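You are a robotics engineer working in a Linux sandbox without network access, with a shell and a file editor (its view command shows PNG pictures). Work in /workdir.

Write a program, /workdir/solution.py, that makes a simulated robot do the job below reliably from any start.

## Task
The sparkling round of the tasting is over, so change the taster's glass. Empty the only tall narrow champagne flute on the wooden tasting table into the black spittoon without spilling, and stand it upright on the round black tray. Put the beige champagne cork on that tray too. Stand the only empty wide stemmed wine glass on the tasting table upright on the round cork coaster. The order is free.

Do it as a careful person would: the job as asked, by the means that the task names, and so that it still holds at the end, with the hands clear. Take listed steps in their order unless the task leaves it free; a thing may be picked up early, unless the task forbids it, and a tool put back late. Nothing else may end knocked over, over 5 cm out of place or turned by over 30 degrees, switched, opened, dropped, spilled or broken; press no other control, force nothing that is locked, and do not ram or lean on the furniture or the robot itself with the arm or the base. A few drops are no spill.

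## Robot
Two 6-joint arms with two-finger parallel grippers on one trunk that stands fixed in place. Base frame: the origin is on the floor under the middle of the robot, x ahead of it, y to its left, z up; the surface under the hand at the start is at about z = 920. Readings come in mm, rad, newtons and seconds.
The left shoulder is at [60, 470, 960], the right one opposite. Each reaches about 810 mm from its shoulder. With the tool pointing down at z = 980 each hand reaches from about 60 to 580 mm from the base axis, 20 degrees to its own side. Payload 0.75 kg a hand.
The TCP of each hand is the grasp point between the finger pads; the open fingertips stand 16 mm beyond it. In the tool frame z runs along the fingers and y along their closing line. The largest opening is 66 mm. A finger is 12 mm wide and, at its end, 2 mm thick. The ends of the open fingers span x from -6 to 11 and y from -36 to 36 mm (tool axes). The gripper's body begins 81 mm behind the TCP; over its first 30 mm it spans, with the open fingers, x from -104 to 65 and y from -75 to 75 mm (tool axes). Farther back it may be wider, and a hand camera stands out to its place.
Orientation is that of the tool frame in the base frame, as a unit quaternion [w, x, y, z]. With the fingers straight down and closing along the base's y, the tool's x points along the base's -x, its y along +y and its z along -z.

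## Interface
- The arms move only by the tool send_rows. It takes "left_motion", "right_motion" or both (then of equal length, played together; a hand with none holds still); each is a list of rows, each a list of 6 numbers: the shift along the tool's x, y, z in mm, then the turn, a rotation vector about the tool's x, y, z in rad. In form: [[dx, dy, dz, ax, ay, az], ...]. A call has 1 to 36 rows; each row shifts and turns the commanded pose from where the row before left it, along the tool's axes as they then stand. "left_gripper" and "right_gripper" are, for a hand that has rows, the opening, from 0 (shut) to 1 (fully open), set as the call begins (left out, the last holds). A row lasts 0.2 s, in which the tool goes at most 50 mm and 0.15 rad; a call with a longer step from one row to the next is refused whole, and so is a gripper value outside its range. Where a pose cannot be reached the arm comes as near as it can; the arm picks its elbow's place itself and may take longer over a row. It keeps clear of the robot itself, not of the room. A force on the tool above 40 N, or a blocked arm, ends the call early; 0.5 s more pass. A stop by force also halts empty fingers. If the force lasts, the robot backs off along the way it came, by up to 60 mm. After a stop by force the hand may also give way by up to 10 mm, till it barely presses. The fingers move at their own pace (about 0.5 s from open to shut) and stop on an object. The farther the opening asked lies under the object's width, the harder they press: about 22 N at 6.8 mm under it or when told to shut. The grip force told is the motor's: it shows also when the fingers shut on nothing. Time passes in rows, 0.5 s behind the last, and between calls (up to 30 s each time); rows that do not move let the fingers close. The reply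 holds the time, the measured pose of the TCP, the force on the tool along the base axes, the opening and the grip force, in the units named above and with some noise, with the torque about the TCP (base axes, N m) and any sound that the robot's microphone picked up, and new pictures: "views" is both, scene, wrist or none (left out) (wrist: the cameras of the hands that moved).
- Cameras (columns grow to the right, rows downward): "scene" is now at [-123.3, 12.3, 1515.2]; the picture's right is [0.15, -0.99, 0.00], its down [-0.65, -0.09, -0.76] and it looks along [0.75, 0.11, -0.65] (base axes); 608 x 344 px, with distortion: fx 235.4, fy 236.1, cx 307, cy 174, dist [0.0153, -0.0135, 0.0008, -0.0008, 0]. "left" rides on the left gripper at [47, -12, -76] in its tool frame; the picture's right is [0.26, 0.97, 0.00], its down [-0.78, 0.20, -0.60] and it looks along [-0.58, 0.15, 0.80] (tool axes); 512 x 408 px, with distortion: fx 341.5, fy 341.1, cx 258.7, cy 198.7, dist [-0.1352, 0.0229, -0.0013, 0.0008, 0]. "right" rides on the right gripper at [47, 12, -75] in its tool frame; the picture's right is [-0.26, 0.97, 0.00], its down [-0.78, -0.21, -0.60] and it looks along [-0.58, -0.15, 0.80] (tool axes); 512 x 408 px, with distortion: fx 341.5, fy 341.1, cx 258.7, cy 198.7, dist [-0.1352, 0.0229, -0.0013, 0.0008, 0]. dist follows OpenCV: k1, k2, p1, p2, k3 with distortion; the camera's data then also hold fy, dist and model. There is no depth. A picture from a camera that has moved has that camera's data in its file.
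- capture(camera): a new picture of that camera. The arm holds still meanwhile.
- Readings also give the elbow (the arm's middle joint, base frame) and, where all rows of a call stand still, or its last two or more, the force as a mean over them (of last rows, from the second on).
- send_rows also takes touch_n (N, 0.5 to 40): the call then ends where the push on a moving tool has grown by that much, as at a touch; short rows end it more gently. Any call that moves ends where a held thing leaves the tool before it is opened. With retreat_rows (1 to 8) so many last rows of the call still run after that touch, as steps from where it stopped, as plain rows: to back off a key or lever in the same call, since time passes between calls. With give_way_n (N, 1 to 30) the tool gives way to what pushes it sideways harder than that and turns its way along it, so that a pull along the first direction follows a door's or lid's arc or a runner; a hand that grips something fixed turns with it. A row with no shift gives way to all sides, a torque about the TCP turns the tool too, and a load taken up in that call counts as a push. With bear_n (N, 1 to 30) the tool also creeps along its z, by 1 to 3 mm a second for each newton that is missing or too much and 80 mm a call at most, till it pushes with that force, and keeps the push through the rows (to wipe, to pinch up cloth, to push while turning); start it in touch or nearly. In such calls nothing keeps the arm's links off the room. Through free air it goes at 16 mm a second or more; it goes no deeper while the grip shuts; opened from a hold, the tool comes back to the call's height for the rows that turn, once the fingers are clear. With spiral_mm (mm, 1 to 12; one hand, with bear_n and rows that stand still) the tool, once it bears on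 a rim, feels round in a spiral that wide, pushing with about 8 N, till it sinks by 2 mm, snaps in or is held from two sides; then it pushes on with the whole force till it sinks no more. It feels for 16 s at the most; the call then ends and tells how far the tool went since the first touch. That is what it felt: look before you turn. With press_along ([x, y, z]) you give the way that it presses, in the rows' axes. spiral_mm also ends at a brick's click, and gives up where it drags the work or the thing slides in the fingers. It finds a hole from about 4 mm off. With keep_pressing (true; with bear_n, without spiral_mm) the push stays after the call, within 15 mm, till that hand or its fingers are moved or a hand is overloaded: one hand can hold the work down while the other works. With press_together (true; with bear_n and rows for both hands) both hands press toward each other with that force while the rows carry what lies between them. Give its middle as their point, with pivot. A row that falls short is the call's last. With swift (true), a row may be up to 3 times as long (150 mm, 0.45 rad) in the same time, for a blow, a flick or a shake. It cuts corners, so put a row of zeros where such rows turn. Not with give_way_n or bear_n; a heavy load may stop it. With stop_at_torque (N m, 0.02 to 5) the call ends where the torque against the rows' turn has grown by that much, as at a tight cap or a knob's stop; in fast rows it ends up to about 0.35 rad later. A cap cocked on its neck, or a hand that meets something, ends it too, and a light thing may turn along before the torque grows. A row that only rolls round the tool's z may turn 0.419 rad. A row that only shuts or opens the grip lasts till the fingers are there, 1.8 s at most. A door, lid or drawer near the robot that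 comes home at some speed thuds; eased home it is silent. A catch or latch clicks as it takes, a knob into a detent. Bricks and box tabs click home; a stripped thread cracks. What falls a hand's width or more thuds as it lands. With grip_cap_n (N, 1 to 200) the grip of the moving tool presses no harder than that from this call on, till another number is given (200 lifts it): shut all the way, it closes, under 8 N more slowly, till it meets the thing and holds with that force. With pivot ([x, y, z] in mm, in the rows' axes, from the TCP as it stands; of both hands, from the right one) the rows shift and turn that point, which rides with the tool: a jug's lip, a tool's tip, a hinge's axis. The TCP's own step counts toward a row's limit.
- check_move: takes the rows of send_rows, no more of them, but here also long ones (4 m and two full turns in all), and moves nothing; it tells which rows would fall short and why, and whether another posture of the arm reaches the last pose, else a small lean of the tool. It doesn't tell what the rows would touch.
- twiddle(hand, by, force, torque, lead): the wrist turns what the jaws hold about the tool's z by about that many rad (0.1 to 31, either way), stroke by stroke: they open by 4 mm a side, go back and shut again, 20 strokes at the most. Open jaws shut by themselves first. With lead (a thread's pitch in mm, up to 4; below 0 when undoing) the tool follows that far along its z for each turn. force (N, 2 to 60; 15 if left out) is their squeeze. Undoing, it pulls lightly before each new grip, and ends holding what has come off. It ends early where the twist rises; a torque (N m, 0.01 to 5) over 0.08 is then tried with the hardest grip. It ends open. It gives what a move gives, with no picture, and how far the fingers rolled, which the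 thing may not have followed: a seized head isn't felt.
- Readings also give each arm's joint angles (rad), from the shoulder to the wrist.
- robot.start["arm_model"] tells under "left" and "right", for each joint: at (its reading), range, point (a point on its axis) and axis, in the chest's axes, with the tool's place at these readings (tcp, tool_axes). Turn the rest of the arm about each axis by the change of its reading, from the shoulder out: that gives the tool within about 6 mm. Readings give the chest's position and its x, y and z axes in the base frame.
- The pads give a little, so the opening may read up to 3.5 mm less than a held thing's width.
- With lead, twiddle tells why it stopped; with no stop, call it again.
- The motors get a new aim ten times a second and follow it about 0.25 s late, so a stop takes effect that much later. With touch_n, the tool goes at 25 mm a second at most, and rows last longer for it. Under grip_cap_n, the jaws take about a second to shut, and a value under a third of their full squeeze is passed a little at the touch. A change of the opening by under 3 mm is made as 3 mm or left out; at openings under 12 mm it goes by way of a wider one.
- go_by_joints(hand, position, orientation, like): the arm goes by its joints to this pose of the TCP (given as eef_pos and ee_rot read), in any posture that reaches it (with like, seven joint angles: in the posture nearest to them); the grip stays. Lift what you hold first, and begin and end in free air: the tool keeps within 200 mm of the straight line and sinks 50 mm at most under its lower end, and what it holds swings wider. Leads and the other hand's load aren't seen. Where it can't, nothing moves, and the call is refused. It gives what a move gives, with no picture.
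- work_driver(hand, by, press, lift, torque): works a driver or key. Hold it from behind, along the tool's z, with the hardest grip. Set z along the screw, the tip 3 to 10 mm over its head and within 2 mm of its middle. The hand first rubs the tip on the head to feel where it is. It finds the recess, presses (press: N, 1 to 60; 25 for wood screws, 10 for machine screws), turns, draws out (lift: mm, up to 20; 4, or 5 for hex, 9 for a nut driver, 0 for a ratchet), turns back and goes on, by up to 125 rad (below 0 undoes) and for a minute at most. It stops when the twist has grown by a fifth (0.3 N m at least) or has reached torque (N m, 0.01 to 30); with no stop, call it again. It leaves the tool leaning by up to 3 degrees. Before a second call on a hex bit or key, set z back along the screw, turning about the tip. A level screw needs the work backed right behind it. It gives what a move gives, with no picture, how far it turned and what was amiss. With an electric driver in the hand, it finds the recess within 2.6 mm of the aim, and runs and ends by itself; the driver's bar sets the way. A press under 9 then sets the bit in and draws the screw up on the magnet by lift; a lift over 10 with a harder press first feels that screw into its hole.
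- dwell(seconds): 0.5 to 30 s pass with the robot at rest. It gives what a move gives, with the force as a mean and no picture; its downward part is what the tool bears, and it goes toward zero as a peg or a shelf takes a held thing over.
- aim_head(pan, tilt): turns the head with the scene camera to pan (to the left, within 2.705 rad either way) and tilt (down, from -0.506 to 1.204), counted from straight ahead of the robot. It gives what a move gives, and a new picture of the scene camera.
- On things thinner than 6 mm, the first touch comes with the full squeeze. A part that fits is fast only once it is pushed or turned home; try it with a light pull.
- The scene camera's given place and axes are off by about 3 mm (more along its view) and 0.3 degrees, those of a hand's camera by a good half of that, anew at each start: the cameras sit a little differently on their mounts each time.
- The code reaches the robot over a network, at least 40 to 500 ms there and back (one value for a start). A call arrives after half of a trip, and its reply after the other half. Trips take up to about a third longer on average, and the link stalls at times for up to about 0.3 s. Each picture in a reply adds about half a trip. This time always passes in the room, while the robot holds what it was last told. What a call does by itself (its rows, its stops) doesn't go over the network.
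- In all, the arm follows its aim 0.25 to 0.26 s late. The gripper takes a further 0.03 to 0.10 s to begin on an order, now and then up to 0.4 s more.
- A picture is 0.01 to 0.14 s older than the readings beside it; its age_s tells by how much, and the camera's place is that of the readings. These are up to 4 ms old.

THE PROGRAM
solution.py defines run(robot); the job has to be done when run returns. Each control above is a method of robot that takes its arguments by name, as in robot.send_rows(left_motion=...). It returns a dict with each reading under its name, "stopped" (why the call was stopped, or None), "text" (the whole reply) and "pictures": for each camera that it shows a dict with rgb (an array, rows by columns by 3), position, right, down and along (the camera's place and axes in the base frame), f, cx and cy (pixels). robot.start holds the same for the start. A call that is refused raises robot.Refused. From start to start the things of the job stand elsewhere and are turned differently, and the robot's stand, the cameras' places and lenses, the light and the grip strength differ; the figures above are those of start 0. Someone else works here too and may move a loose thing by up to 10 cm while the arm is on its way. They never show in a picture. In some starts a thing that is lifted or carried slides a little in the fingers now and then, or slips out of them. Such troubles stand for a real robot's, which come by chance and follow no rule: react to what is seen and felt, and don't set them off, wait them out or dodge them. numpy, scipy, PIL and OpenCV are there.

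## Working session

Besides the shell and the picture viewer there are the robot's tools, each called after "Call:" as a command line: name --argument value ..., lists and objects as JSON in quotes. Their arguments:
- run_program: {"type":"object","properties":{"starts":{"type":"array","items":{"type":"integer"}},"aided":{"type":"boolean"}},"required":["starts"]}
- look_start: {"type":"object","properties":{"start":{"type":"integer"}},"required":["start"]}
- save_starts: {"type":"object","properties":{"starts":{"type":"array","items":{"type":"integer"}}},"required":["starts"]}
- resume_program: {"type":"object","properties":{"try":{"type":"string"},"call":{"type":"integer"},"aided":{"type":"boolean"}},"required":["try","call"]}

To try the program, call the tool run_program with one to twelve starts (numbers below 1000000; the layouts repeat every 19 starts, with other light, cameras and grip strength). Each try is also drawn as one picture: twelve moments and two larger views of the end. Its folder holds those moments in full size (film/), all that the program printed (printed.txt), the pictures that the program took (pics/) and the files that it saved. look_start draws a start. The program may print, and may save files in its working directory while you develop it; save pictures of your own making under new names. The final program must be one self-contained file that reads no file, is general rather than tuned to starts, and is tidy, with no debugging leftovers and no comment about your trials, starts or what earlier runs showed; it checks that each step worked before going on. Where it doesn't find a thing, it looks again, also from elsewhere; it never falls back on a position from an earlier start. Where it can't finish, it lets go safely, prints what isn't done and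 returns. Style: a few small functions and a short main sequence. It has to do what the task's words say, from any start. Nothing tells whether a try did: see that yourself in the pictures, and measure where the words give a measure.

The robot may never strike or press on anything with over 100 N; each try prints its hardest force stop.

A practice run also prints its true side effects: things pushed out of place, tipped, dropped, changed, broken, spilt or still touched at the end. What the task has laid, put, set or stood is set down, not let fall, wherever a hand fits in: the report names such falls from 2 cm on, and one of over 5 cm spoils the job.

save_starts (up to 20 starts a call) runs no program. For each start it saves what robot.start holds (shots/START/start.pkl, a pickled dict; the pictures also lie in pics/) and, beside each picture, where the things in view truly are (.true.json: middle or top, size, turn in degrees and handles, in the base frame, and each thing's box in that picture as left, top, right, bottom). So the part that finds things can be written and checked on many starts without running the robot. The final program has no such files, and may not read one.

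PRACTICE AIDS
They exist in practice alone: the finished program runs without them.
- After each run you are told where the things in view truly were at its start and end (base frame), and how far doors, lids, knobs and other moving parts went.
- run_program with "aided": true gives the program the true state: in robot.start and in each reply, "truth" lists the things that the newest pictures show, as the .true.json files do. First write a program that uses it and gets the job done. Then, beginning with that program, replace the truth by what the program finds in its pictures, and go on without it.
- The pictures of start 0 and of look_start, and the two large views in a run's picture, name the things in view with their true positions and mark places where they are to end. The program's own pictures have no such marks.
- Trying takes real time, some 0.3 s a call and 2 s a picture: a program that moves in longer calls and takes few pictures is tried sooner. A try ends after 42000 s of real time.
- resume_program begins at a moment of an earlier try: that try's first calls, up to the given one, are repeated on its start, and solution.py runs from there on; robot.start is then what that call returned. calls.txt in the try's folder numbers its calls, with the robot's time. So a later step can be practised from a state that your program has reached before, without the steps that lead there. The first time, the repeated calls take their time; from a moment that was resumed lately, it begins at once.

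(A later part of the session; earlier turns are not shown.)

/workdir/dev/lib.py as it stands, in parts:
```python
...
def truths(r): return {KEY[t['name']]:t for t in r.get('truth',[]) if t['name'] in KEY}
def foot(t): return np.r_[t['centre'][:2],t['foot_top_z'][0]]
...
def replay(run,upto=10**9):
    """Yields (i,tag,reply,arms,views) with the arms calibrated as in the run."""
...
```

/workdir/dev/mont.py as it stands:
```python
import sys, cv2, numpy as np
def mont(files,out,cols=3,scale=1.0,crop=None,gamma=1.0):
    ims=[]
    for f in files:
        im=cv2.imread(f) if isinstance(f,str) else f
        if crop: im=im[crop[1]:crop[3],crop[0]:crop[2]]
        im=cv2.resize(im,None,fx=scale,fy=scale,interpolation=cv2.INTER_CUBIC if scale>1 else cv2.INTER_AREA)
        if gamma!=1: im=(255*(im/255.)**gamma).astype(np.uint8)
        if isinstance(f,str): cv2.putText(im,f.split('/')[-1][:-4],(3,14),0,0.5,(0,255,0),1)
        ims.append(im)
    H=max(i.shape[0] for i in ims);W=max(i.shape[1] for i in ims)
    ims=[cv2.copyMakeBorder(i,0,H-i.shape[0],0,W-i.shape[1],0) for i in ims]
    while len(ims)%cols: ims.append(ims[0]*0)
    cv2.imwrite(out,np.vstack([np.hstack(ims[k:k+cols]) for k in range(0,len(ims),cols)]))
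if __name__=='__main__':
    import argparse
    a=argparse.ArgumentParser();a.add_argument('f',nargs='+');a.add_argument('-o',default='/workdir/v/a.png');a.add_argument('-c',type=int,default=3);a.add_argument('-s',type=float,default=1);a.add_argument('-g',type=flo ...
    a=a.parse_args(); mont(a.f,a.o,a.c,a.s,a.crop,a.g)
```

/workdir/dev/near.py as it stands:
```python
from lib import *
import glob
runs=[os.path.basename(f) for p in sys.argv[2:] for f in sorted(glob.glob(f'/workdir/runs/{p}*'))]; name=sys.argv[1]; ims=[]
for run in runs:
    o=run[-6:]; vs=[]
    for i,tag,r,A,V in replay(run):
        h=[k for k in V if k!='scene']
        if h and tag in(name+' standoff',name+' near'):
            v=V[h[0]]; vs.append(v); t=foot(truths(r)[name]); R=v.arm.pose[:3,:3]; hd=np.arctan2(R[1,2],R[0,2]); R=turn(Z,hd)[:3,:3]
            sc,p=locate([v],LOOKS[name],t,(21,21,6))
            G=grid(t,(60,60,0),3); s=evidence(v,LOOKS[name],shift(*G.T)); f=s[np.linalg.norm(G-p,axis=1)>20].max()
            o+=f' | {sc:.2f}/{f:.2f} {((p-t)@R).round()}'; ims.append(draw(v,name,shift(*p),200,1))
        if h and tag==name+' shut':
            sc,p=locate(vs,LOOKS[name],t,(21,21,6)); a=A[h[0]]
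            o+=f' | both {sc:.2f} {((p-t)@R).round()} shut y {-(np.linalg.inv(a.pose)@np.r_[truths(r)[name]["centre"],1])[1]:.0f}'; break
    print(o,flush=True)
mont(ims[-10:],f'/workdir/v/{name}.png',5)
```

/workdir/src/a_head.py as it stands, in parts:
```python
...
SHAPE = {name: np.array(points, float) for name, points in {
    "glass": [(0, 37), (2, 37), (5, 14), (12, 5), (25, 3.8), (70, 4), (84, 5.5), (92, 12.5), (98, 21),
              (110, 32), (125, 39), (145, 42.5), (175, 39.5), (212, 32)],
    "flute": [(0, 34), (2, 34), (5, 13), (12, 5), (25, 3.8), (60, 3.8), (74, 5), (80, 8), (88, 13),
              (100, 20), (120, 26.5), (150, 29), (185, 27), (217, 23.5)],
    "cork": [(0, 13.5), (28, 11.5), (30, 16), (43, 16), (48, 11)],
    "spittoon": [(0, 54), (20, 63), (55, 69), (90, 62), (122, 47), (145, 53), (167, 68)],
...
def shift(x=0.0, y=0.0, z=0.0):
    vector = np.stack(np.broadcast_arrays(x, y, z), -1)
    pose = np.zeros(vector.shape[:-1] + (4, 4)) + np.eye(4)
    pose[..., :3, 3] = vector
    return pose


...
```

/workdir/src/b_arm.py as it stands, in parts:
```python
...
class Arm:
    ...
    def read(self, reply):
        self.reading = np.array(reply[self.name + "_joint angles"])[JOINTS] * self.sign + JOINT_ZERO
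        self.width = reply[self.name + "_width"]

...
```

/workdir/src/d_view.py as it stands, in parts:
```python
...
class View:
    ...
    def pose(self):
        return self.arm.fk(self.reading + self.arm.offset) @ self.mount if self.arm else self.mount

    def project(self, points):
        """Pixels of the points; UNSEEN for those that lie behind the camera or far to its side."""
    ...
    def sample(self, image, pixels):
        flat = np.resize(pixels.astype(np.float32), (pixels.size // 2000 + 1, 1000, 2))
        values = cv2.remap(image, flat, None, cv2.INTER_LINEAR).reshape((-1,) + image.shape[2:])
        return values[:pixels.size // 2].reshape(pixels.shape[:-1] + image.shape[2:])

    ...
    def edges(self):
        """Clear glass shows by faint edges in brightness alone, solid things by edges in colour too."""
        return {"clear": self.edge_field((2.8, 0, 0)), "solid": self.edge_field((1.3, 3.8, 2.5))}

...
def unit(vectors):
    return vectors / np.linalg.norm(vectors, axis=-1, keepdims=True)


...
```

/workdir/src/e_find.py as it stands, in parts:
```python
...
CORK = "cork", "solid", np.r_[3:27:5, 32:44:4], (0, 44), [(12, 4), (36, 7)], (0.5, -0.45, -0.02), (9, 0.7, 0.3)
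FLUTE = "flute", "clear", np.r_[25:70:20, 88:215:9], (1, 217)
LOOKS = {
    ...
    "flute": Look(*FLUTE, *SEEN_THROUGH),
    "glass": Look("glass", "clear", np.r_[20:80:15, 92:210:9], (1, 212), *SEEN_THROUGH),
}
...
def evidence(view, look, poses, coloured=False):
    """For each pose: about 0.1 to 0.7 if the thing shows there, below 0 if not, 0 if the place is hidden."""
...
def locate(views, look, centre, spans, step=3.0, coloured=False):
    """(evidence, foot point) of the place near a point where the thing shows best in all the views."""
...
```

View /workdir/v/glass.png

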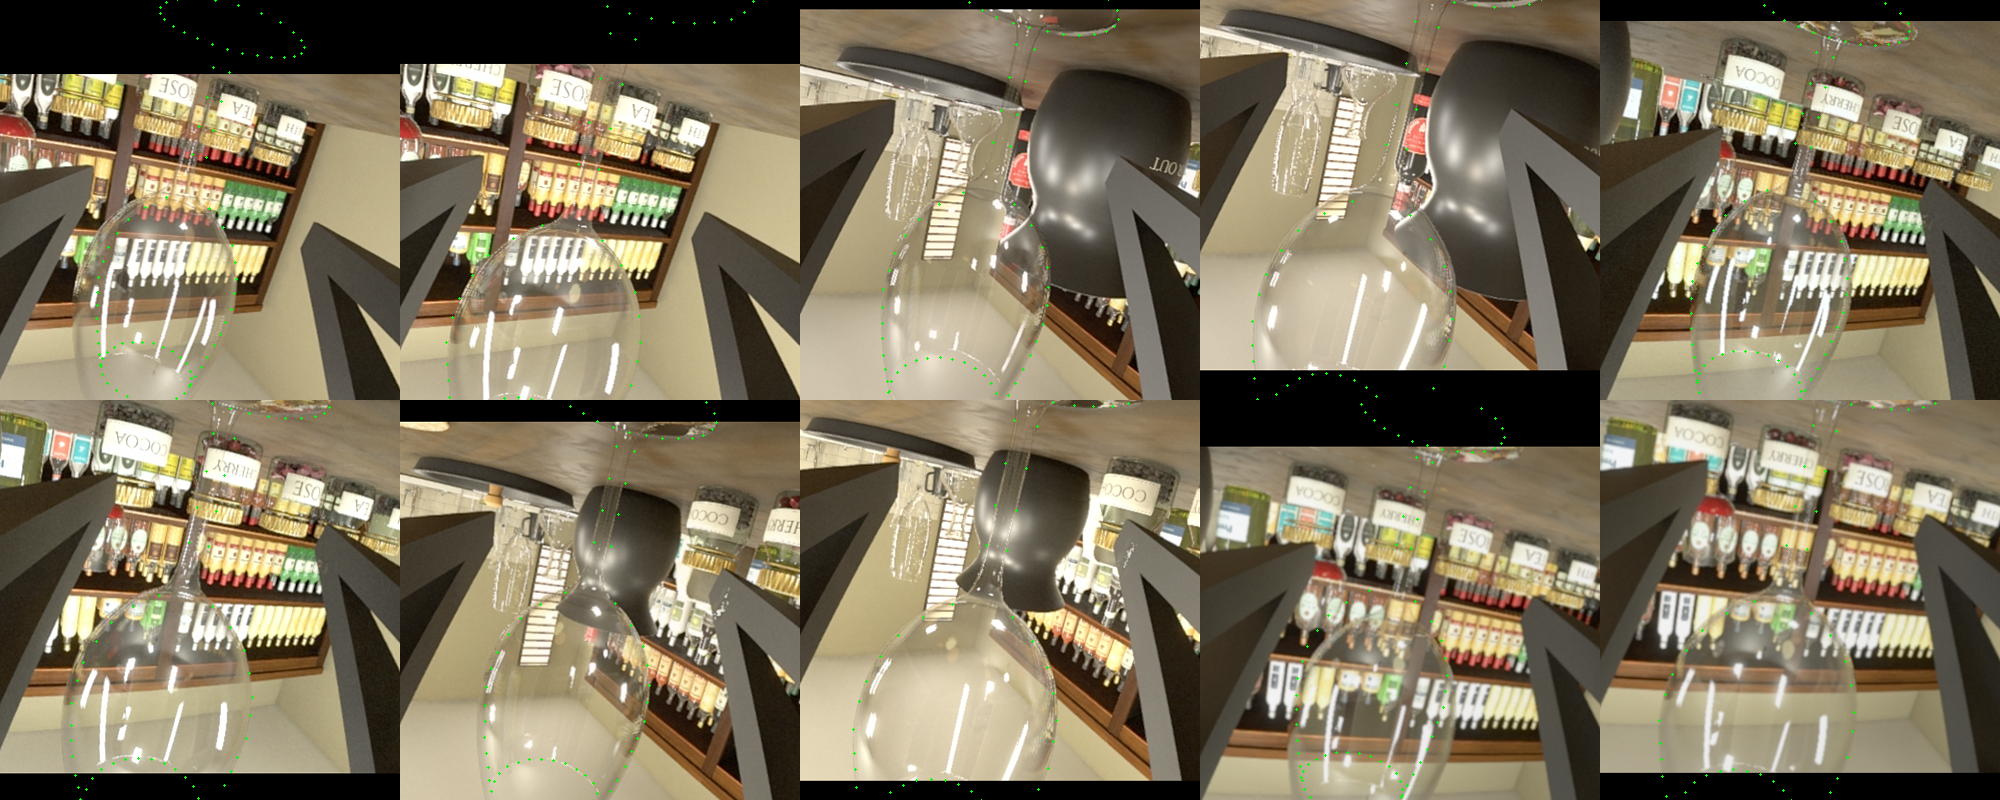

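```bash
cd /workdir/dev; cat > prof.py <<'E'
from lib import *
import glob
name=sys.argv[1]; D=[]
for f in sorted(glob.glob('/workdir/runs/01[015]_*')):
    run=os.path.basename(f); vs=[]
    for i,tag,r,A,V in replay(run):
        h=[k for k in V if k!='scene']
        if h and tag in(name+' standoff',name+' near'): vs.append(V[h[0]]); t=foot(truths(r)[name])
        if h and tag==name+' shut':
            a=A[h[0]]; y=-(np.linalg.inv(a.pose)@np.r_[truths(r)[name]["centre"],1])[1]
            for v in vs: v.mount=v.pose; v.arm=None
            D.append([vs,t+y*a.pose[:3,1],t.copy(),a.pose[:3,2]*[1,1,0]]); break
H=np.arange(10,222,2.); Rr=np.arange(0,50,.25)
def picture():
    acc=np.zeros((len(H),len(Rr))); cnt=acc+1e-6; prof=SHAPE[name].T
    for vs,p,_,_ in D:
        for v in vs:
            x,y,z=v.pose[:3,3]-p; sl=(np.interp(H+5,*prof)-np.interp(H-5,*prof))/10
            for sg in(1,-1):
                P=[]
                for n in(-1,1):
                    h=H[:,None]+n+0*Rr; r=Rr+n*sl[:,None]; g=np.arccos(((r-sl[:,None]*(h-z))/np.hypot(x,y)).clip(-1,1)); an=np.arctan2(y,x)+sg*g
                    P.append(v.project(p+np.dstack([r*np.cos(an),r*np.sin(an),h])))
                (u,w),m=np.moveaxis(P[1]-P[0],-1,0),(P[0]+P[1])/2; e=v.sample(v.edges['clear'],m); s=v.sample(v.clear,m)
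                acc+=((e[...,0]*(u*u-w*w)+e[...,1]*2*u*w)/(u*u+w*w+1e-9)).clip(0)**3*s; cnt+=s
    return acc/(cnt+3)
look=LOOKS[name]._replace(sides=np.r_[15:212:4]); ims=[]
for it in range(4):
    I=picture(); im=cv2.cvtColor(cv2.resize((I*330).clip(0,255).astype(np.uint8),None,fx=2,fy=8,interpolation=0),cv2.COLOR_GRAY2BGR)
    for h,r in SHAPE[name]: cv2.circle(im,(int(r*8),int((h-10)*4+4)),2,(0,0,255),-1)
    ims.append(im[::-1])
    B=cv2.GaussianBlur(I,(0,0),1.5); S=SHAPE[name]
    if it==0:
        hs=np.unique(np.r_[S[:,0],np.arange(130,210,15)]); hs=hs[np.r_[np.diff(hs)>1.5,True]]; S=SHAPE[name]=np.c_[hs,np.interp(hs,*S.T)]
    for k,(h,r) in enumerate(S):
        if h>=20: row=B[min(int((h-10)/2),(S[-1,0]-16).astype(int)//2)]; S[k,1]=Rr[(row*np.exp(-(Rr-r)**2/18)).argmax()]-(0.5 if k==len(S)-1 else 0)
    off=[];sc=[]
    for d in D:
        s,d[1]=locate(d[0],look,d[1],(4.5,4.5,3),1.5); sc.append(s); off.append([(d[1]-d[2])@unit(d[3]),d[1][2]-d[2][2]])
    off=np.array(off); print(it,'score',np.round(np.percentile(sc,[0,50]),2)*100,'depth,z mean',off.mean(0),'sd',off.std(0))
    for d in D: d[1]=d[1]-off[:,0].mean()*unit(d[3])-[0,0,off[:,1].mean()]
print(SHAPE[name].tolist())
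for top in SHAPE[name][-1,0]+np.arange(-6,7,2):
    o=[]
    for dr in(-2,-1,0,1,2):
        old=SHAPE[name].copy(); SHAPE[name][-1]=top,old[-1,1]+dr; o.append(np.mean([evidence(v,look._replace(sides=np.r_[:0],rings=(top,)),shift(*d[1])[None])[0] for d in D for v in d[0]])); SHAPE[name]=old
    print(top,np.array(o)*100)
mont(ims,f'/workdir/v/{name}.png',4)
E
python prof.py glass > /tmp/a & python prof.py flute; wait; cat /tmp/a; python mont.py ../v/glass.png ../v/flute.png -c 2 -s .6
```

```text
0 score [32. 41.] depth,z mean [1.18 1.73] sd [3.1  2.83]
1 score [40. 46.] depth,z mean [-0.17  1.07] sd [4.75 2.91]
2 score [39. 47.] depth,z mean [0.18 0.65] sd [4.92 2.95]
3 score [39. 47.] depth,z mean [0.16 0.7 ] sd [4.94 2.76]
[[0.0, 34.0], [2.0, 34.0], [5.0, 13.0], [12.0, 5.0], [25.0, 3.25], [60.0, 3.75], [74.0, 3.75], [80.0, 7.0], [88.0, 12.25], [100.0, 18.25], [120.0, 24.0], [130.0, 25.75], [145.0, 26.75], [150.0, 27.0], [160.0, 27.25], [175.0, 27.25], [185.0, 26.75], [190.0, 26.5], [205.0, 25.5], [217.0, 24.25]]
211.0 [-5.48 -7.8  -7.04 -5.16 -6.41]
213.0 [-4.47 -5.87 -4.46 -3.95 -6.  ]
215.0 [-3.29 -3.24 -1.33 -1.49 -5.11]
217.0 [-2.61 -0.08  1.66 -2.04 -7.55]
219.0 [-3.07 -1.56 -2.62 -5.57 -7.99]
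221.0 [-7.17 -8.09 -8.31 -8.85 -8.72]
223.0 [ -9.82 -10.21 -10.46 -10.58 -10.35]
0 score [14. 24.] depth,z mean [-2.85  0.06] sd [2.91 2.62]
1 score [14. 27.] depth,z mean [-1.35 -0.72] sd [3.56 2.54]
2 score [14. 27.] depth,z mean [-0.21 -1.25] sd [3.55 2.5 ]
3 score [15. 27.] depth,z mean [-0.42 -1.28] sd [3.64 2.5 ]
[[0.0, 37.0], [2.0, 37.0], [5.0, 14.0], [12.0, 5.0], [25.0, 4.75], [70.0, 3.5], [84.0, 5.5], [92.0, 10.0], [98.0, 19.75], [110.0, 31.25], [125.0, 37.25], [130.0, 39.75], [145.0, 42.25], [160.0, 42.0], [175.0, 40.5], [190.0, 38.0], [205.0, 35.25], [212.0, 34.25]]
206.0 [-9.24 -9.37 -8.08 -6.83 -7.31]
208.0 [-7.04 -6.94 -6.23 -5.98 -7.17]
210.0 [-3.25 -3.16 -3.66 -5.95 -8.75]
212.0 [-0.65 -1.52 -4.   -6.06 -7.7 ]
214.0 [-3.03 -3.24 -4.21 -6.22 -7.73]
216.0 [-6.84 -7.15 -6.72 -5.45 -5.75]
218.0 [-7.93 -7.77 -8.05 -8.3  -7.26]
```

View /workdir/v/a.png

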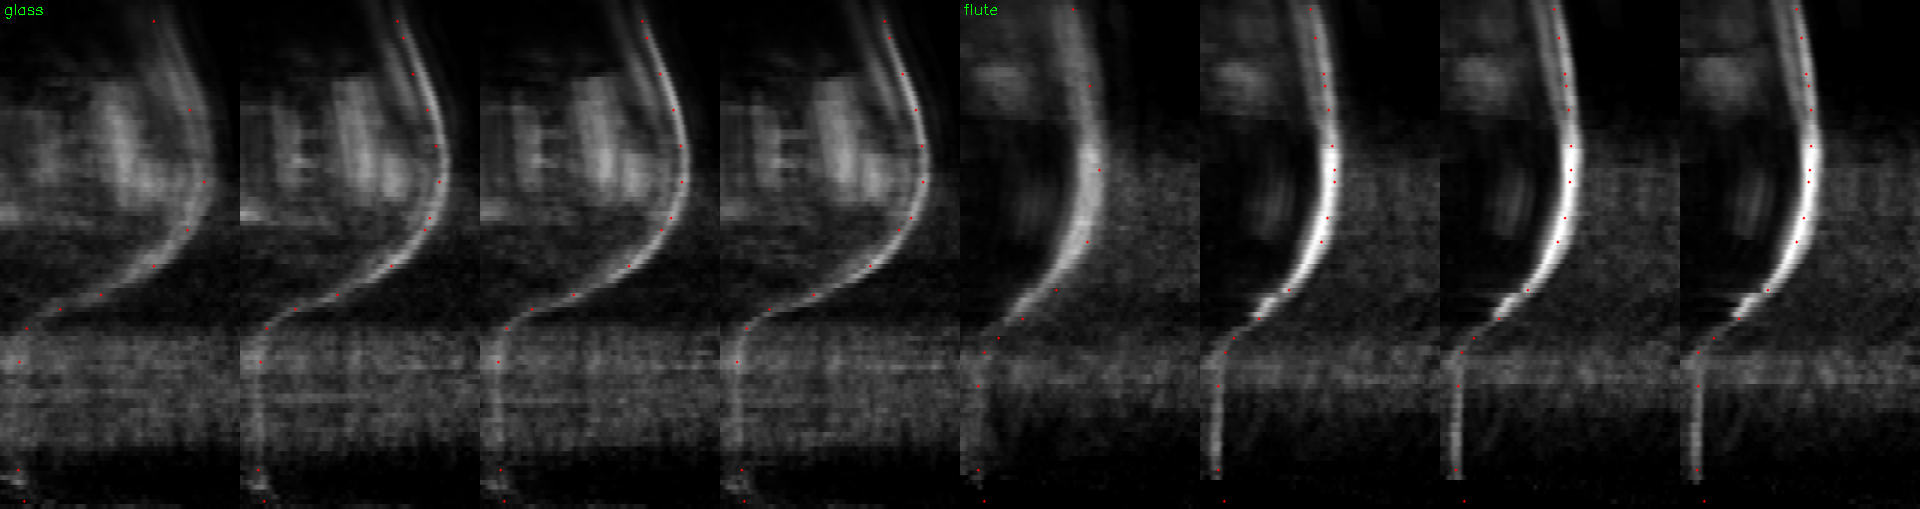

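```bash
cd /workdir; python - <<'E'
def sub(f,a,b):
    s=open(f).read(); assert a in s,(f,a); open(f,'w').write(s.replace(a,b))
s=open('src/a_head.py').read()
a=s.index('    "glass": [(0, 37)'); b=s.index('    "cork": [(0')
s=s[:a]+'''    "glass": [(0, 37.5), (2, 37.5), (5, 14), (12, 5), (25, 3.6), (75, 3.6), (86, 5.5), (92, 10.5), (98, 19.7),
              (104, 26), (110, 31.2), (120, 36.3), (130, 39.7), (145, 42.2), (160, 42.1), (175, 40.5),
              (190, 38), (212, 33)],
    "flute": [(0, 34), (2, 34), (5, 13), (12, 5), (25, 3.3), (70, 3.5), (76, 4.5), (82, 7.5), (88, 12),
              (100, 18.3), (110, 21.7), (120, 24), (132, 26), (148, 27), (170, 27.3), (190, 26.4), (217, 24.3)],
'''+s[b:]
open('src/a_head.py','w').write(s)
sub('src/e_find.py','np.r_[25:70:20, 88:215:9]','np.r_[25:70:15, 82:215:6]')
sub('src/e_find.py','np.r_[20:80:15, 92:210:9]','np.r_[20:80:15, 92:210:6]')
sub('dev/near.py','(21,21,6))','(21,21,6),1.5)')
sub('dev/near.py','(60,60,0),3)','(70,70,0),1.5)')
E
cd dev; python near.py glass 011 015 > /tmp/a & python near.py flute 011 015; wait; cat /tmp/a
```

```text
art100 | 0.25/0.11 [ 4. -2.  3.] | 0.25/0.08 [ 2. -0.  1.] | both 0.48 [4. 1. 2.] shut y 5
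art101 | 0.22/0.08 [ 7. -3.  3.] | 0.20/0.06 [ 4. -3.  1.] | both 0.40 [ 6. -3.  2.] shut y -4
art102 | 0.26/0.10 [ 5. -2.  4.] | 0.24/0.09 [ 4. -2.  3.] | both 0.49 [ 5. -2.  4.] shut y -1
art103 | 0.24/0.09 [ 0. -0.  2.] | 0.23/0.07 [-2.  1. -3.] | both 0.47 [-1.  1. -4.] shut y 3
art104 | 0.22/0.16 [-2. -5.  0.] | 0.24/0.09 [-3. -3. -0.] | both 0.45 [-2. -3. -4.] shut y -4
art105 | 0.21/0.10 [ 2.  0. -1.] | 0.18/0.06 [ 1.  1. -3.] | both 0.38 [ 1.  1. -1.] shut y 2
art106 | 0.25/0.08 [-0.  2. -1.] | 0.21/0.05 [-2. -0.  0.] | both 0.44 [-3. -0.  2.] shut y -2
start1 | 0.24/0.09 [3. 3. 0.] | 0.21/0.08 [3. 4. 2.] | both 0.43 [2. 2. 0.] shut y 3
art102 | 0.23/0.09 [ 6. -3.  4.] | 0.20/0.09 [ 6. -1.  4.] | both 0.42 [ 6. -1.  4.] shut y -1
art107 | 0.24/0.13 [-1.  2. -3.] | 0.23/0.11 [-2.  1. -2.] | both 0.46 [-4.  0. -2.] shut y 2
art108 | 0.25/0.11 [-13.  -9.   4.] | 0.26/0.08 [-14. -10.  -0.] | both 0.48 [-13. -10.   0.] shut y -8
art100 | 0.13/0.13 [ 1. -1.  1.] | 0.09/0.06 [-0. -2. -3.] | both 0.22 [ 0. -1. -1.] shut y 1
art101 | 0.12/0.11 [-11.  -4.   2.] | 0.10/0.05 [-14.  -4.  -1.] | both 0.17 [-13.  -3.   2.] shut y -2
art102 | 0.15/0.11 [ 4. -5.  3.] | 0.13/0.04 [ 4. -3.  2.] | both 0.26 [ 4. -3.  3.] shut y -4
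art103 | 0.13/0.11 [  8. -12.   2.] | 0.12/0.03 [ 3. -9.  1.] | both 0.18 [ 6. -8. -3.] shut y -9
art104 | 0.13/0.10 [-7. -0. -4.] | 0.13/0.05 [-8. -1. -3.] | both 0.22 [-8. -1.  0.] shut y -1
art105 | 0.19/0.05 [2. 4. 2.] | 0.14/0.05 [-1.  3. -1.] | both 0.31 [0. 3. 1.] shut y 3
art106 | 0.11/0.15 [-1. -1. -3.] | 0.14/0.04 [-2. -0. -3.] | both 0.25 [-2.  0. -3.] shut y -1
start1 | 0.20/0.09 [-4.  4.  1.] | 0.16/0.05 [4. 9. 1.] | both 0.32 [1. 7. 1.] shut y 6
art102 | 0.15/0.12 [ 6. -4.  3.] | 0.11/0.05 [ 5. -4.  6.] | both 0.23 [ 6. -4.  5.] shut y -4
art107 | 0.20/0.04 [-3.  0. -1.] | 0.15/0.07 [-6. -1. -3.] | both 0.32 [-4.  0.  0.] shut y 2
art108 | 0.15/0.13 [-2. -2. -2.] | 0.11/0.04 [ 1. -3.  4.] | both 0.22 [-2. -2.  3.] shut y -2
```

```bash
cd /workdir; ls; ls src dev; cat src/a_head.py src/b_arm.py
```

```text
dev
pics
runs
shots
solution.py
src
start0
v
dev:
aided_jobs.py
ba.py
base0.py
caltest.py
common.py
cover.py
exp1.py
fit.py
held.py
lib.py
lines.py
mont.py
near.py
plantest.py
prof.py
servo.py
show.py
surv.py
t1.py
t2.py
t3.py
t4.py
t5.py
t6.py
t7.py
t8.py
t9.py

src:
a_head.py
b_arm.py
c_plan.py
d_view.py
e_find.py
"""Changes the taster's glass: empties the flute into the spittoon, puts flute and cork on the
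tray, and stands the empty wine glass on the coaster. Units are mm and rad, in the base frame."""
from collections import namedtuple
from functools import cached_property
from itertools import product

import cv2
import numpy as np
from scipy.spatial.transform import Rotation

X, Y, Z = 0, 1, 2
TABLE = 920.0
rad = np.radians

# Outlines of the things, all of them round: (height above the foot, radius).
SHAPE = {name: np.array(points, float) for name, points in {
    "glass": [(0, 37.5), (2, 37.5), (5, 14), (12, 5), (25, 3.6), (75, 3.6), (86, 5.5), (92, 10.5), (98, 19.7),
              (104, 26), (110, 31.2), (120, 36.3), (130, 39.7), (145, 42.2), (160, 42.1), (175, 40.5),
              (190, 38), (212, 33)],
    "flute": [(0, 34), (2, 34), (5, 13), (12, 5), (25, 3.3), (70, 3.5), (76, 4.5), (82, 7.5), (88, 12),
              (100, 18.3), (110, 21.7), (120, 24), (132, 26), (148, 27), (170, 27.3), (190, 26.4), (217, 24.3)],
    "cork": [(0, 13.5), (28, 11.5), (30, 16), (43, 16), (48, 11)],
    "spittoon": [(0, 54), (20, 63), (55, 69), (90, 62), (122, 47), (145, 53), (167, 68)],
    "tray": [(0, 135), (24, 145)],
    "coaster": [(0, 50), (6, 50)],
}.items()}
FLOOR = {"tray": 4.0, "coaster": 6.0}

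# How each thing is taken (grip height, tool pitches, sign of the wrist's bend) and where it goes.
Job = namedtuple("Job", "height pitches branches target")
JOBS = {"flute": Job(128, (2, 10, 20), (1, -1), "tray"),
        "glass": Job(42, (23,), (1, -1), "coaster"),
        "cork": Job(36, (50, 65, 80), (1,), "tray")}


class Trouble(Exception):
    """A step did not work."""


# ---------------------------------------------------------------- poses (stacks of 4 x 4 matrices)

def turn(axis, angle):
    pose = np.zeros(np.shape(angle) + (4, 4)) + np.eye(4)
    i, j = (axis + 1) % 3, (axis + 2) % 3
    pose[..., i, i] = pose[..., j, j] = np.cos(angle)
    pose[..., j, i], pose[..., i, j] = np.sin(angle), -np.sin(angle)
    return pose


def shift(x=0.0, y=0.0, z=0.0):
    vector = np.stack(np.broadcast_arrays(x, y, z), -1)
    pose = np.zeros(vector.shape[:-1] + (4, 4)) + np.eye(4)
    pose[..., :3, 3] = vector
    return pose


def tool(point, heading, pitch):
    """The tool's pose at a point, pointing along heading and down by pitch, its jaws level."""
    return shift(*point) @ turn(Z, heading) @ turn(Y, pitch + np.pi / 2)


def place_points(poses, points):
    return points @ np.swapaxes(poses[..., :3, :3], -1, -2) + poses[..., None, :3, 3]


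def step_between(a, b):
    """Shift and rotation vector that lead from pose a to pose b, in the axes of a."""
    step = np.linalg.inv(a) @ b
    return step[..., :3, 3], Rotation.from_matrix(step[..., :3, :3]).as_rotvec()


def line(*stops):
    """Closely spaced poses on straight lines through the given ones."""
    poses = [stops[0][None]]
    for a, b in zip(stops, stops[1:]):
        move, spin = step_between(a, b)
        share = np.linspace(0, 1, 2 + int(max(np.linalg.norm(move) / 20, np.linalg.norm(spin) / 0.1)))[1:]
        steps = shift(*np.outer(move, share))
        steps[:, :3, :3] = Rotation.from_rotvec(np.outer(share, spin)).as_matrix()
        poses.append(a @ steps)
    return np.concatenate(poses)


# ---------------------------------------------------------------- the arms

UPPER_ARM, FOREARM, HAND = 305.9, 300.0, 200.0
JOINTS = [0, 1, 3, 4, 5, 6]
JOINT_ZERO = np.array([0, 0.196 - np.pi / 2, -0.196, 0, 0, 0])
FRICTION = np.array([2, 15, 6, 1.5, 2.5, 2]) * 1e-3
PARKED = {1: np.array([0, -1.85, 1.35, 0, 1.3, 0]), -1: np.array([0, -1.85, 1.9, 0, -0.6, 0])}


class Arm:
    """One arm. Its poses and joint angles are true ones: the readings plus calibrated offsets."""

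    def __init__(self, robot, name):
        self.robot, self.name = robot, name
        self.side = 1 if name == "left" else -1
        self.shoulder = np.array([60.0, 470.0 * self.side, 960.0])
        self.sign = np.array([-self.side, 1, 1, -self.side, 1, -self.side])
        self.limits = np.array(robot.start["arm_model"][name]["range"])[JOINTS].T + JOINT_ZERO
        self.offset, self.sag, self.trend = np.zeros((3, 6))
        self.edges = []
        self.read(robot.start)
        self.aim = self.fk(self.reading)

    def read(self, reply):
        self.reading = np.array(reply[self.name + "_joint angles"])[JOINTS] * self.sign + JOINT_ZERO
        self.width = reply[self.name + "_width"]

    @property
    def joints(self):
        return self.reading + self.offset

    @property
    def pose(self):
        return self.fk(self.joints)

    @property
    def branch(self):
        return 1 if self.reading[4] > 0 else -1

    def links(self, q):
        """Frames of the upper arm, the forearm and the tool."""
        q = np.moveaxis(q, -1, 0)
        upper = shift(*self.shoulder) @ turn(Z, q[0]) @ turn(Y, q[1])
        fore = upper @ shift(UPPER_ARM) @ turn(Y, q[2])
        wrist = fore @ shift(FOREARM) @ turn(X, q[3]) @ turn(Y, q[4]) @ turn(X, q[5])
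        return upper, fore, wrist @ shift(HAND) @ turn(Y, np.pi / 2)

    def fk(self, q):
        return self.links(q)[2]

    def wrist(self, poses):
        return poses[..., :3, 3] - HAND * poses[..., :3, 2] - self.shoulder

    def ik(self, poses, branch):
        """Joint angles for the poses; the elbow comes out straight where they are too far away."""
        x, y, z = np.moveaxis(self.wrist(poses), -1, 0)
        cosine = (x * x + y * y + z * z - UPPER_ARM ** 2 - FOREARM ** 2) / (2 * UPPER_ARM * FOREARM)
        waist, elbow = np.arctan2(y, x), np.arccos(cosine.clip(-1, 1))
        shoulder = -np.arctan2(z, np.hypot(x, y)) - np.arctan2(FOREARM * np.sin(elbow),
                                                               UPPER_ARM + FOREARM * np.cos(elbow))
        rest = turn(Y, -shoulder - elbow) @ turn(Z, -waist) @ poses @ turn(Y, -np.pi / 2)
        return np.stack([waist, shoulder, elbow,
                         np.arctan2(branch * rest[..., 1, 0], -branch * rest[..., 2, 0]),
                         branch * np.arccos(rest[..., 0, 0].clip(-1, 1)),
                         np.arctan2(branch * rest[..., 0, 1], branch * rest[..., 0, 2])], -1)

    def within_reach(self, poses):
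        """The poses, drawn level toward the shoulder where they are too far from it."""
        wrist = self.wrist(poses)
        allowed = np.sqrt((590.0 ** 2 - wrist[..., 2] ** 2).clip(1))
        pull = np.minimum(allowed / np.hypot(wrist[..., 0], wrist[..., 1]) - 1, 0)
        return shift(pull * wrist[..., 0], pull * wrist[..., 1]) @ poses

    def send(self, rows, **options):
        reply = self.robot.send_rows(**{self.name + "_motion": rows}, **options)
        self.read(reply)
        if reply["stopped"]:
            self.aim, self.sag, self.trend = self.fk(self.reading), np.zeros(6), np.zeros(6)
            raise Trouble(f"the {self.name} arm was stopped: {reply['stopped']}")
        return reply

    def drive(self, path, pace):
        """Goes along a path of joint angles, gently at both ends, leading each joint by its friction."""
        travel = np.linalg.norm(np.diff(self.fk(path)[:, :3, 3], axis=0), axis=1)
        ticks = np.cumsum(np.r_[0, np.maximum(travel / 30, np.abs(np.diff(path, axis=0)).max(1) / 0.09)])
        count = np.arange(1, int(ticks[-1] / pace) + 4)
        progress = np.cumsum(np.minimum(np.minimum(count, count[::-1]), 3))
        timed = np.column_stack([np.interp(ticks[-1] * progress / progress[-1], ticks, q) for q in path.T])
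        rows = []
        for before, q in zip(np.vstack([path[0], timed]), timed):
            self.trend = np.clip(self.trend + (q - before) / 0.002, -1, 1)
            aim = self.fk(q - self.offset + self.sag + FRICTION * self.trend)
            move, spin = step_between(self.aim, aim)
            parts = 1 + int(max(np.linalg.norm(move) / 49, np.linalg.norm(spin) / 0.147))
            rows += [[*Rotation.from_rotvec(-spin * i / parts).apply(move / parts), *spin / parts]
                     for i in range(parts)]
            self.aim = aim
        for first in range(0, len(rows), 36):
            self.send(np.array(rows[first:first + 36]).tolist())

    def follow(self, path, pace=1.0):
        """Drives from here along a path, and learns from the miss at its end how the joints sag."""
        self.drive(np.vstack([self.joints, path]), pace)
        self.sag = np.clip(self.sag + path[-1] - self.joints, -0.08, 0.08)

    def glide(self, goal, pace=1.0, tolerance=np.inf):
        """Goes straight to a pose and corrects until the tool is within tolerance of it."""
        for _ in range(4):
            self.follow(self.ik(line(self.pose, goal)[1:], self.branch), pace)
            move, spin = step_between(self.pose, goal)
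            if max(np.linalg.norm(move), np.linalg.norm(spin) * 120) < tolerance:
                return

    def lower(self, goal, beyond):
        """Goes down step by step toward a pose, at most that far beyond it, until the hand is held up."""
        heights = [self.pose[2, 3] - goal[2, 3]]
        path = self.ik(shift(z=np.arange(heights[0], -beyond, -4)) @ goal, self.branch)
        for step in zip(path, path[1:]):
            self.drive(np.array(step), 0.4)
            heights.append(self.pose[2, 3] - goal[2, 3])
            steps = 2 if heights[-1] < 8 else 6
            if len(heights) > steps + 1 and heights[-1 - steps] - heights[-1] < 1.7 * steps:
                self.follow([self.joints])
                return
        raise Trouble("nothing came to bear the thing in the hand")

    def grip(self, opening):
        self.send([[0.0] * 6] * 4, **{self.name + "_gripper": opening})
```

```bash
cd /workdir; cat src/c_plan.py
```

```text
# ---------------------------------------------------------------- planning

STAND_OFF, OVERHEAD, LIFT = 85.0, TABLE + 310, 45.0
POUR_TILTS = rad(np.arange(0, 121, 5))
HAND_BOXES = [((-6, 11), (33, 38), (-15, 16)), ((-15, 22), (33, 50), (-50, -40)),
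              ((-25, 45), (0, 75), (-111, -81)), ((45, 65), (0, 30), (-111, -81)),
              ((-104, -50), (0, 24), (-130, -96)), ((-36, 36), (0, 42), (-235, -140))]

# A way to handle a thing: the arm, the sign of the wrist's bend, the side to which the hand is
# turned out of the arm's plane (which keeps the wrist bent), and the thing's pose in the tool frame.
Way = namedtuple("Way", "name arm branch side grip")


def box_points(box):
    points = np.array(list(product(*(np.linspace(a, b, 2 + (b - a) // 36) for a, b in box))))
    return np.unique(np.vstack([points, points * [1, -1, 1]]), axis=0)


def ring_points(rings, count):
    angles = np.linspace(0, 2 * np.pi, count, endpoint=False)
    return np.array([(r * np.cos(a), r * np.sin(a), z) for z, r in rings for a in angles])


HAND_POINTS = np.vstack([box_points(box) for box in HAND_BOXES])
FOREARM_POINTS = ring_points([(along, 36) for along in range(90, 331, 40)], 4)[:, ::-1]


def cylinder(world, name):
    """The upright hollow cylinder (x, y, inner radius, outer radius, top) round a thing."""
    (x, y, z), shape = world[name], SHAPE[name]
    return x, y, shape[0, 1] - 3 if name == "tray" else -1, shape[:, 1].max(), z + shape[-1, 0]


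def obstacles(world, without=()):
    return np.array([cylinder(world, name) for name in SHAPE if name not in without] + world["clutter"])


def risk(margin):
    return np.where(margin > 2, np.exp(-margin.clip(0) / 10), np.inf)


def joint_cost(arm, paths):
    """For paths of joint angles: how near they come to limits, a straight elbow or a straight wrist."""
    margins = [150 * (np.minimum(paths - arm.limits[0], arm.limits[1] - paths).min(-1) - 0.1),
               120 * (np.abs(paths[..., 4]) - 0.12), 100 * (paths[..., 2] - 0.15), 100 * (2.7 - paths[..., 2]),
               200 * (0.8 - np.abs(np.diff(paths, axis=-2)).max(-1))]
    return sum(risk(margin.min(-1)) for margin in margins)


def crowding(arm, path, blocks, load=np.zeros((0, 3))):
    """How near the forearm, the hand and its load come to the obstacles along one path."""
    _, fore, hand = arm.links(path)
    points = np.hstack([place_points(fore, FOREARM_POINTS), place_points(hand, np.vstack([HAND_POINTS, load]))])
    x, y, z = points.reshape(-1, 3).T
    total = 0.0
    for cx, cy, inner, outer, top in blocks:
        near = (z < top + 60) & (np.abs(x - cx) < outer + 60) & (np.abs(y - cy) < outer + 60)
        if near.any():
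            radius = np.hypot(x[near] - cx, y[near] - cy)
            aside = np.maximum(radius - outer, inner - radius).clip(0)
            total += risk(np.hypot(aside, (z[near] - top).clip(0)).min())
    return total


def ranked(way, options, hazard):
    """The possible ones among equally long sequences of poses, as (cost, poses), cheapest first."""
    paths = way.arm.ik(options, way.branch)
    costs = joint_cost(way.arm, paths)
    best = np.inf
    for i in np.argsort(costs):
        costs[i] = costs[i] + hazard(paths[i]) if costs[i] < best + 0.3 else np.inf
        best = min(best, costs[i])
    return [(costs[i], options[i]) for i in np.argsort(costs) if costs[i] < np.inf]


def headings(way, point):
    reach = point[:2] - way.arm.shoulder[:2]
    return np.arctan2(reach[1], reach[0]) + way.side * rad(np.arange(0, 91, 6))


def approach(way, grasps):
    """For each grasp: down from overhead to a stand-off (the seventh pose), then along the fingers."""
    arm, inward = way.arm, grasps[:, None] @ shift(z=np.linspace(-STAND_OFF, 0, 4))
    rise = (OVERHEAD - inward[:, :1, 2, 3]) * np.linspace(1, 0, 7)[:-1]
    column = arm.ik(arm.within_reach(shift(z=rise) @ inward[:, :1]), way.branch)
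    column[..., 4] = column[..., 4].clip(*arm.limits[:, 4] + [0.3, -0.3])
    return np.hstack([arm.fk(column), inward])


def approach_hazard(arm, world, name):
    others, everything = obstacles(world, [name, "coaster"]), obstacles(world, ["coaster"])
    return lambda path: crowding(arm, path[:7], everything) + crowding(arm, path[7:], others)


def holding(point, heading, grip):
    """The tool's pose for which the thing in it stands upright at the point."""
    return shift(*point) @ turn(Z, heading) @ np.linalg.inv(grip)


def load_points(name, grip):
    shape = SHAPE[name]
    heights = np.linspace(0, shape[-1, 0], 9)
    return place_points(grip, ring_points(zip(heights, np.interp(heights, *shape.T)), 10))


def pick_options(way, world):
    point = world[way.name]
    options = approach(way, holding(point, headings(way, point), way.grip))
    return ranked(way, options, approach_hazard(way.arm, world, way.name))


def pour_options(way, world):
    """Sequences that tilt the flute sideways about its lip, the lip over the spittoon's mouth."""
    (length, lip), spittoon = SHAPE["flute"][-1], world["spittoon"]
    tilts = np.degrees(POUR_TILTS)
    short = np.interp(tilts, [0, 20, 40, 90, 120], [115, 60, 18, 12, 4])
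    above = np.interp(tilts, [0, 20, 40, 50, 60, 75, 90, 120], [125, 125, 106, 84, 65, 42, 24, 22])
    options = [shift(*spittoon) @ turn(Z, heading) @ shift(0, -lean * short, SHAPE["spittoon"][-1, 0] + above)
               @ turn(X, -lean * POUR_TILTS) @ shift(0, -lean * lip, -length) @ np.linalg.inv(way.grip)
               for lean in (1, -1) for heading in headings(way, spittoon)]
    others, load = obstacles(world, ["flute", "spittoon"]), load_points("flute", way.grip)
    return ranked(way, np.array(options), lambda path: crowding(way.arm, path[::2], others, load)
                  + crowding(way.arm, path, [cylinder(world, "spittoon")]))


def place_options(way, world):
    """Approach sequences, to be run backward after setting the thing down on a free spot of the target."""
    target, spots = JOBS[way.name].target, np.zeros((1, 3))
    if target == "tray":
        spots = np.vstack([spots, ring_points([(0, 40)], 6), ring_points([(0, 75)], 12)])
    others, load = obstacles(world, [way.name, "coaster"]), load_points(way.name, way.grip)
    found = []
    for spot in spots + world[target] + [0, 0, FLOOR[target]]:
        leaving = approach_hazard(way.arm, {**world, way.name: spot}, way.name)
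        found += ranked(way, approach(way, holding(spot, headings(way, spot), way.grip)),
                        lambda path: leaving(path) + crowding(way.arm, path[-1:], others, load))[:3]
    return sorted(found, key=lambda option: option[0])


def carry_route(way, world, start, goal):
    """(cost, legs of joint angles) for taking the thing upright between two tool poses: up, across, down."""
    arm, others, load = way.arm, obstacles(world, [way.name]), load_points(way.name, way.grip)
    sideways = np.cross(goal[:3, 3] - start[:3, 3], [0, 0, 1]) / max(np.linalg.norm((goal - start)[:2, 3]), 1)
    best = (np.inf, None)
    for height, bow in product((LIFT, 70, 110, 200, 255), (0, 70, -70, 140, -140)):
        cost = height / 1500 + abs(bow) / 2000
        if cost > best[0]:
            continue
        up, over = (shift(z=max(TABLE + height - (pose @ way.grip)[2, 3], 0)) @ pose for pose in (start, goal))
        across = line(up, over)
        across = shift(*np.outer(bow * sideways, np.sin(np.linspace(0, np.pi, len(across))))) @ across
        legs = [arm.ik(arm.within_reach(leg), way.branch) for leg in (line(start, up), across, line(over, goal))]
        legs[-1][-1] = arm.ik(goal, way.branch)
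        cost += joint_cost(arm, np.vstack(legs))
        if cost < best[0]:
            best = min(best, (cost + crowding(arm, np.vstack(legs), others, load), legs), key=lambda route: route[0])
    return best


def best_carry(way, world, start, options, entry):
    """(cost, legs, poses) of the option that is best together with the route to its entry pose."""
    best = (np.inf, None, None)
    for cost, poses in options[:6]:
        if cost + 0.15 < best[0]:
            extra, legs = carry_route(way, world, start, entry(poses))
            best = min(best, (cost + extra, legs, poses), key=lambda choice: choice[0])
    return best


def plan_pour(way, world, start):
    return best_carry(way, world, start, pour_options(way, world), lambda poses: poses[0])


def plan_place(way, world, start):
    return best_carry(way, world, start, place_options(way, world), lambda poses: shift(z=LIFT) @ poses[-1])


def plan_job(arms, world, name, pouring):
    """(cost, way, where the thing ends) of the best way to do one job."""
    job, best = JOBS[name], (np.inf, None, None)
    for arm, branch, side, pitch in product(arms, job.branches, (1, -1), job.pitches):
        way = Way(name, arm, branch, side, np.linalg.inv(tool((-2, 0, job.height), 0, rad(pitch))))
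        cost, poses = (pick_options(way, world) + [(np.inf, None)])[0]
        start = shift(z=LIFT) @ poses[-1] if cost < np.inf else None
        for stage in [plan_pour] * (pouring and name == "flute") + [plan_place]:
            if cost < best[0]:
                extra, _, poses = stage(way, world, start)
                cost, start = cost + extra, poses[0] if extra < np.inf else None
        if cost < best[0]:
            best = (cost, way, (poses[-1] @ way.grip)[:3, 3])
    return best


def plan_order(arms, world, names, pouring):
    """(cost, order) in which the things stand least in each other's way."""
    best = (np.inf if names else 0.0, list(names))
    for name in names:
        cost, _, spot = plan_job(arms, world, name, pouring)
        if cost < best[0]:
            others = [other for other in names if other != name]
            rest, order = plan_order(arms, {**world, name: spot}, others, pouring)
            if cost + rest < best[0] - 0.05:
                best = (cost + rest, [name] + order)
    return best
```

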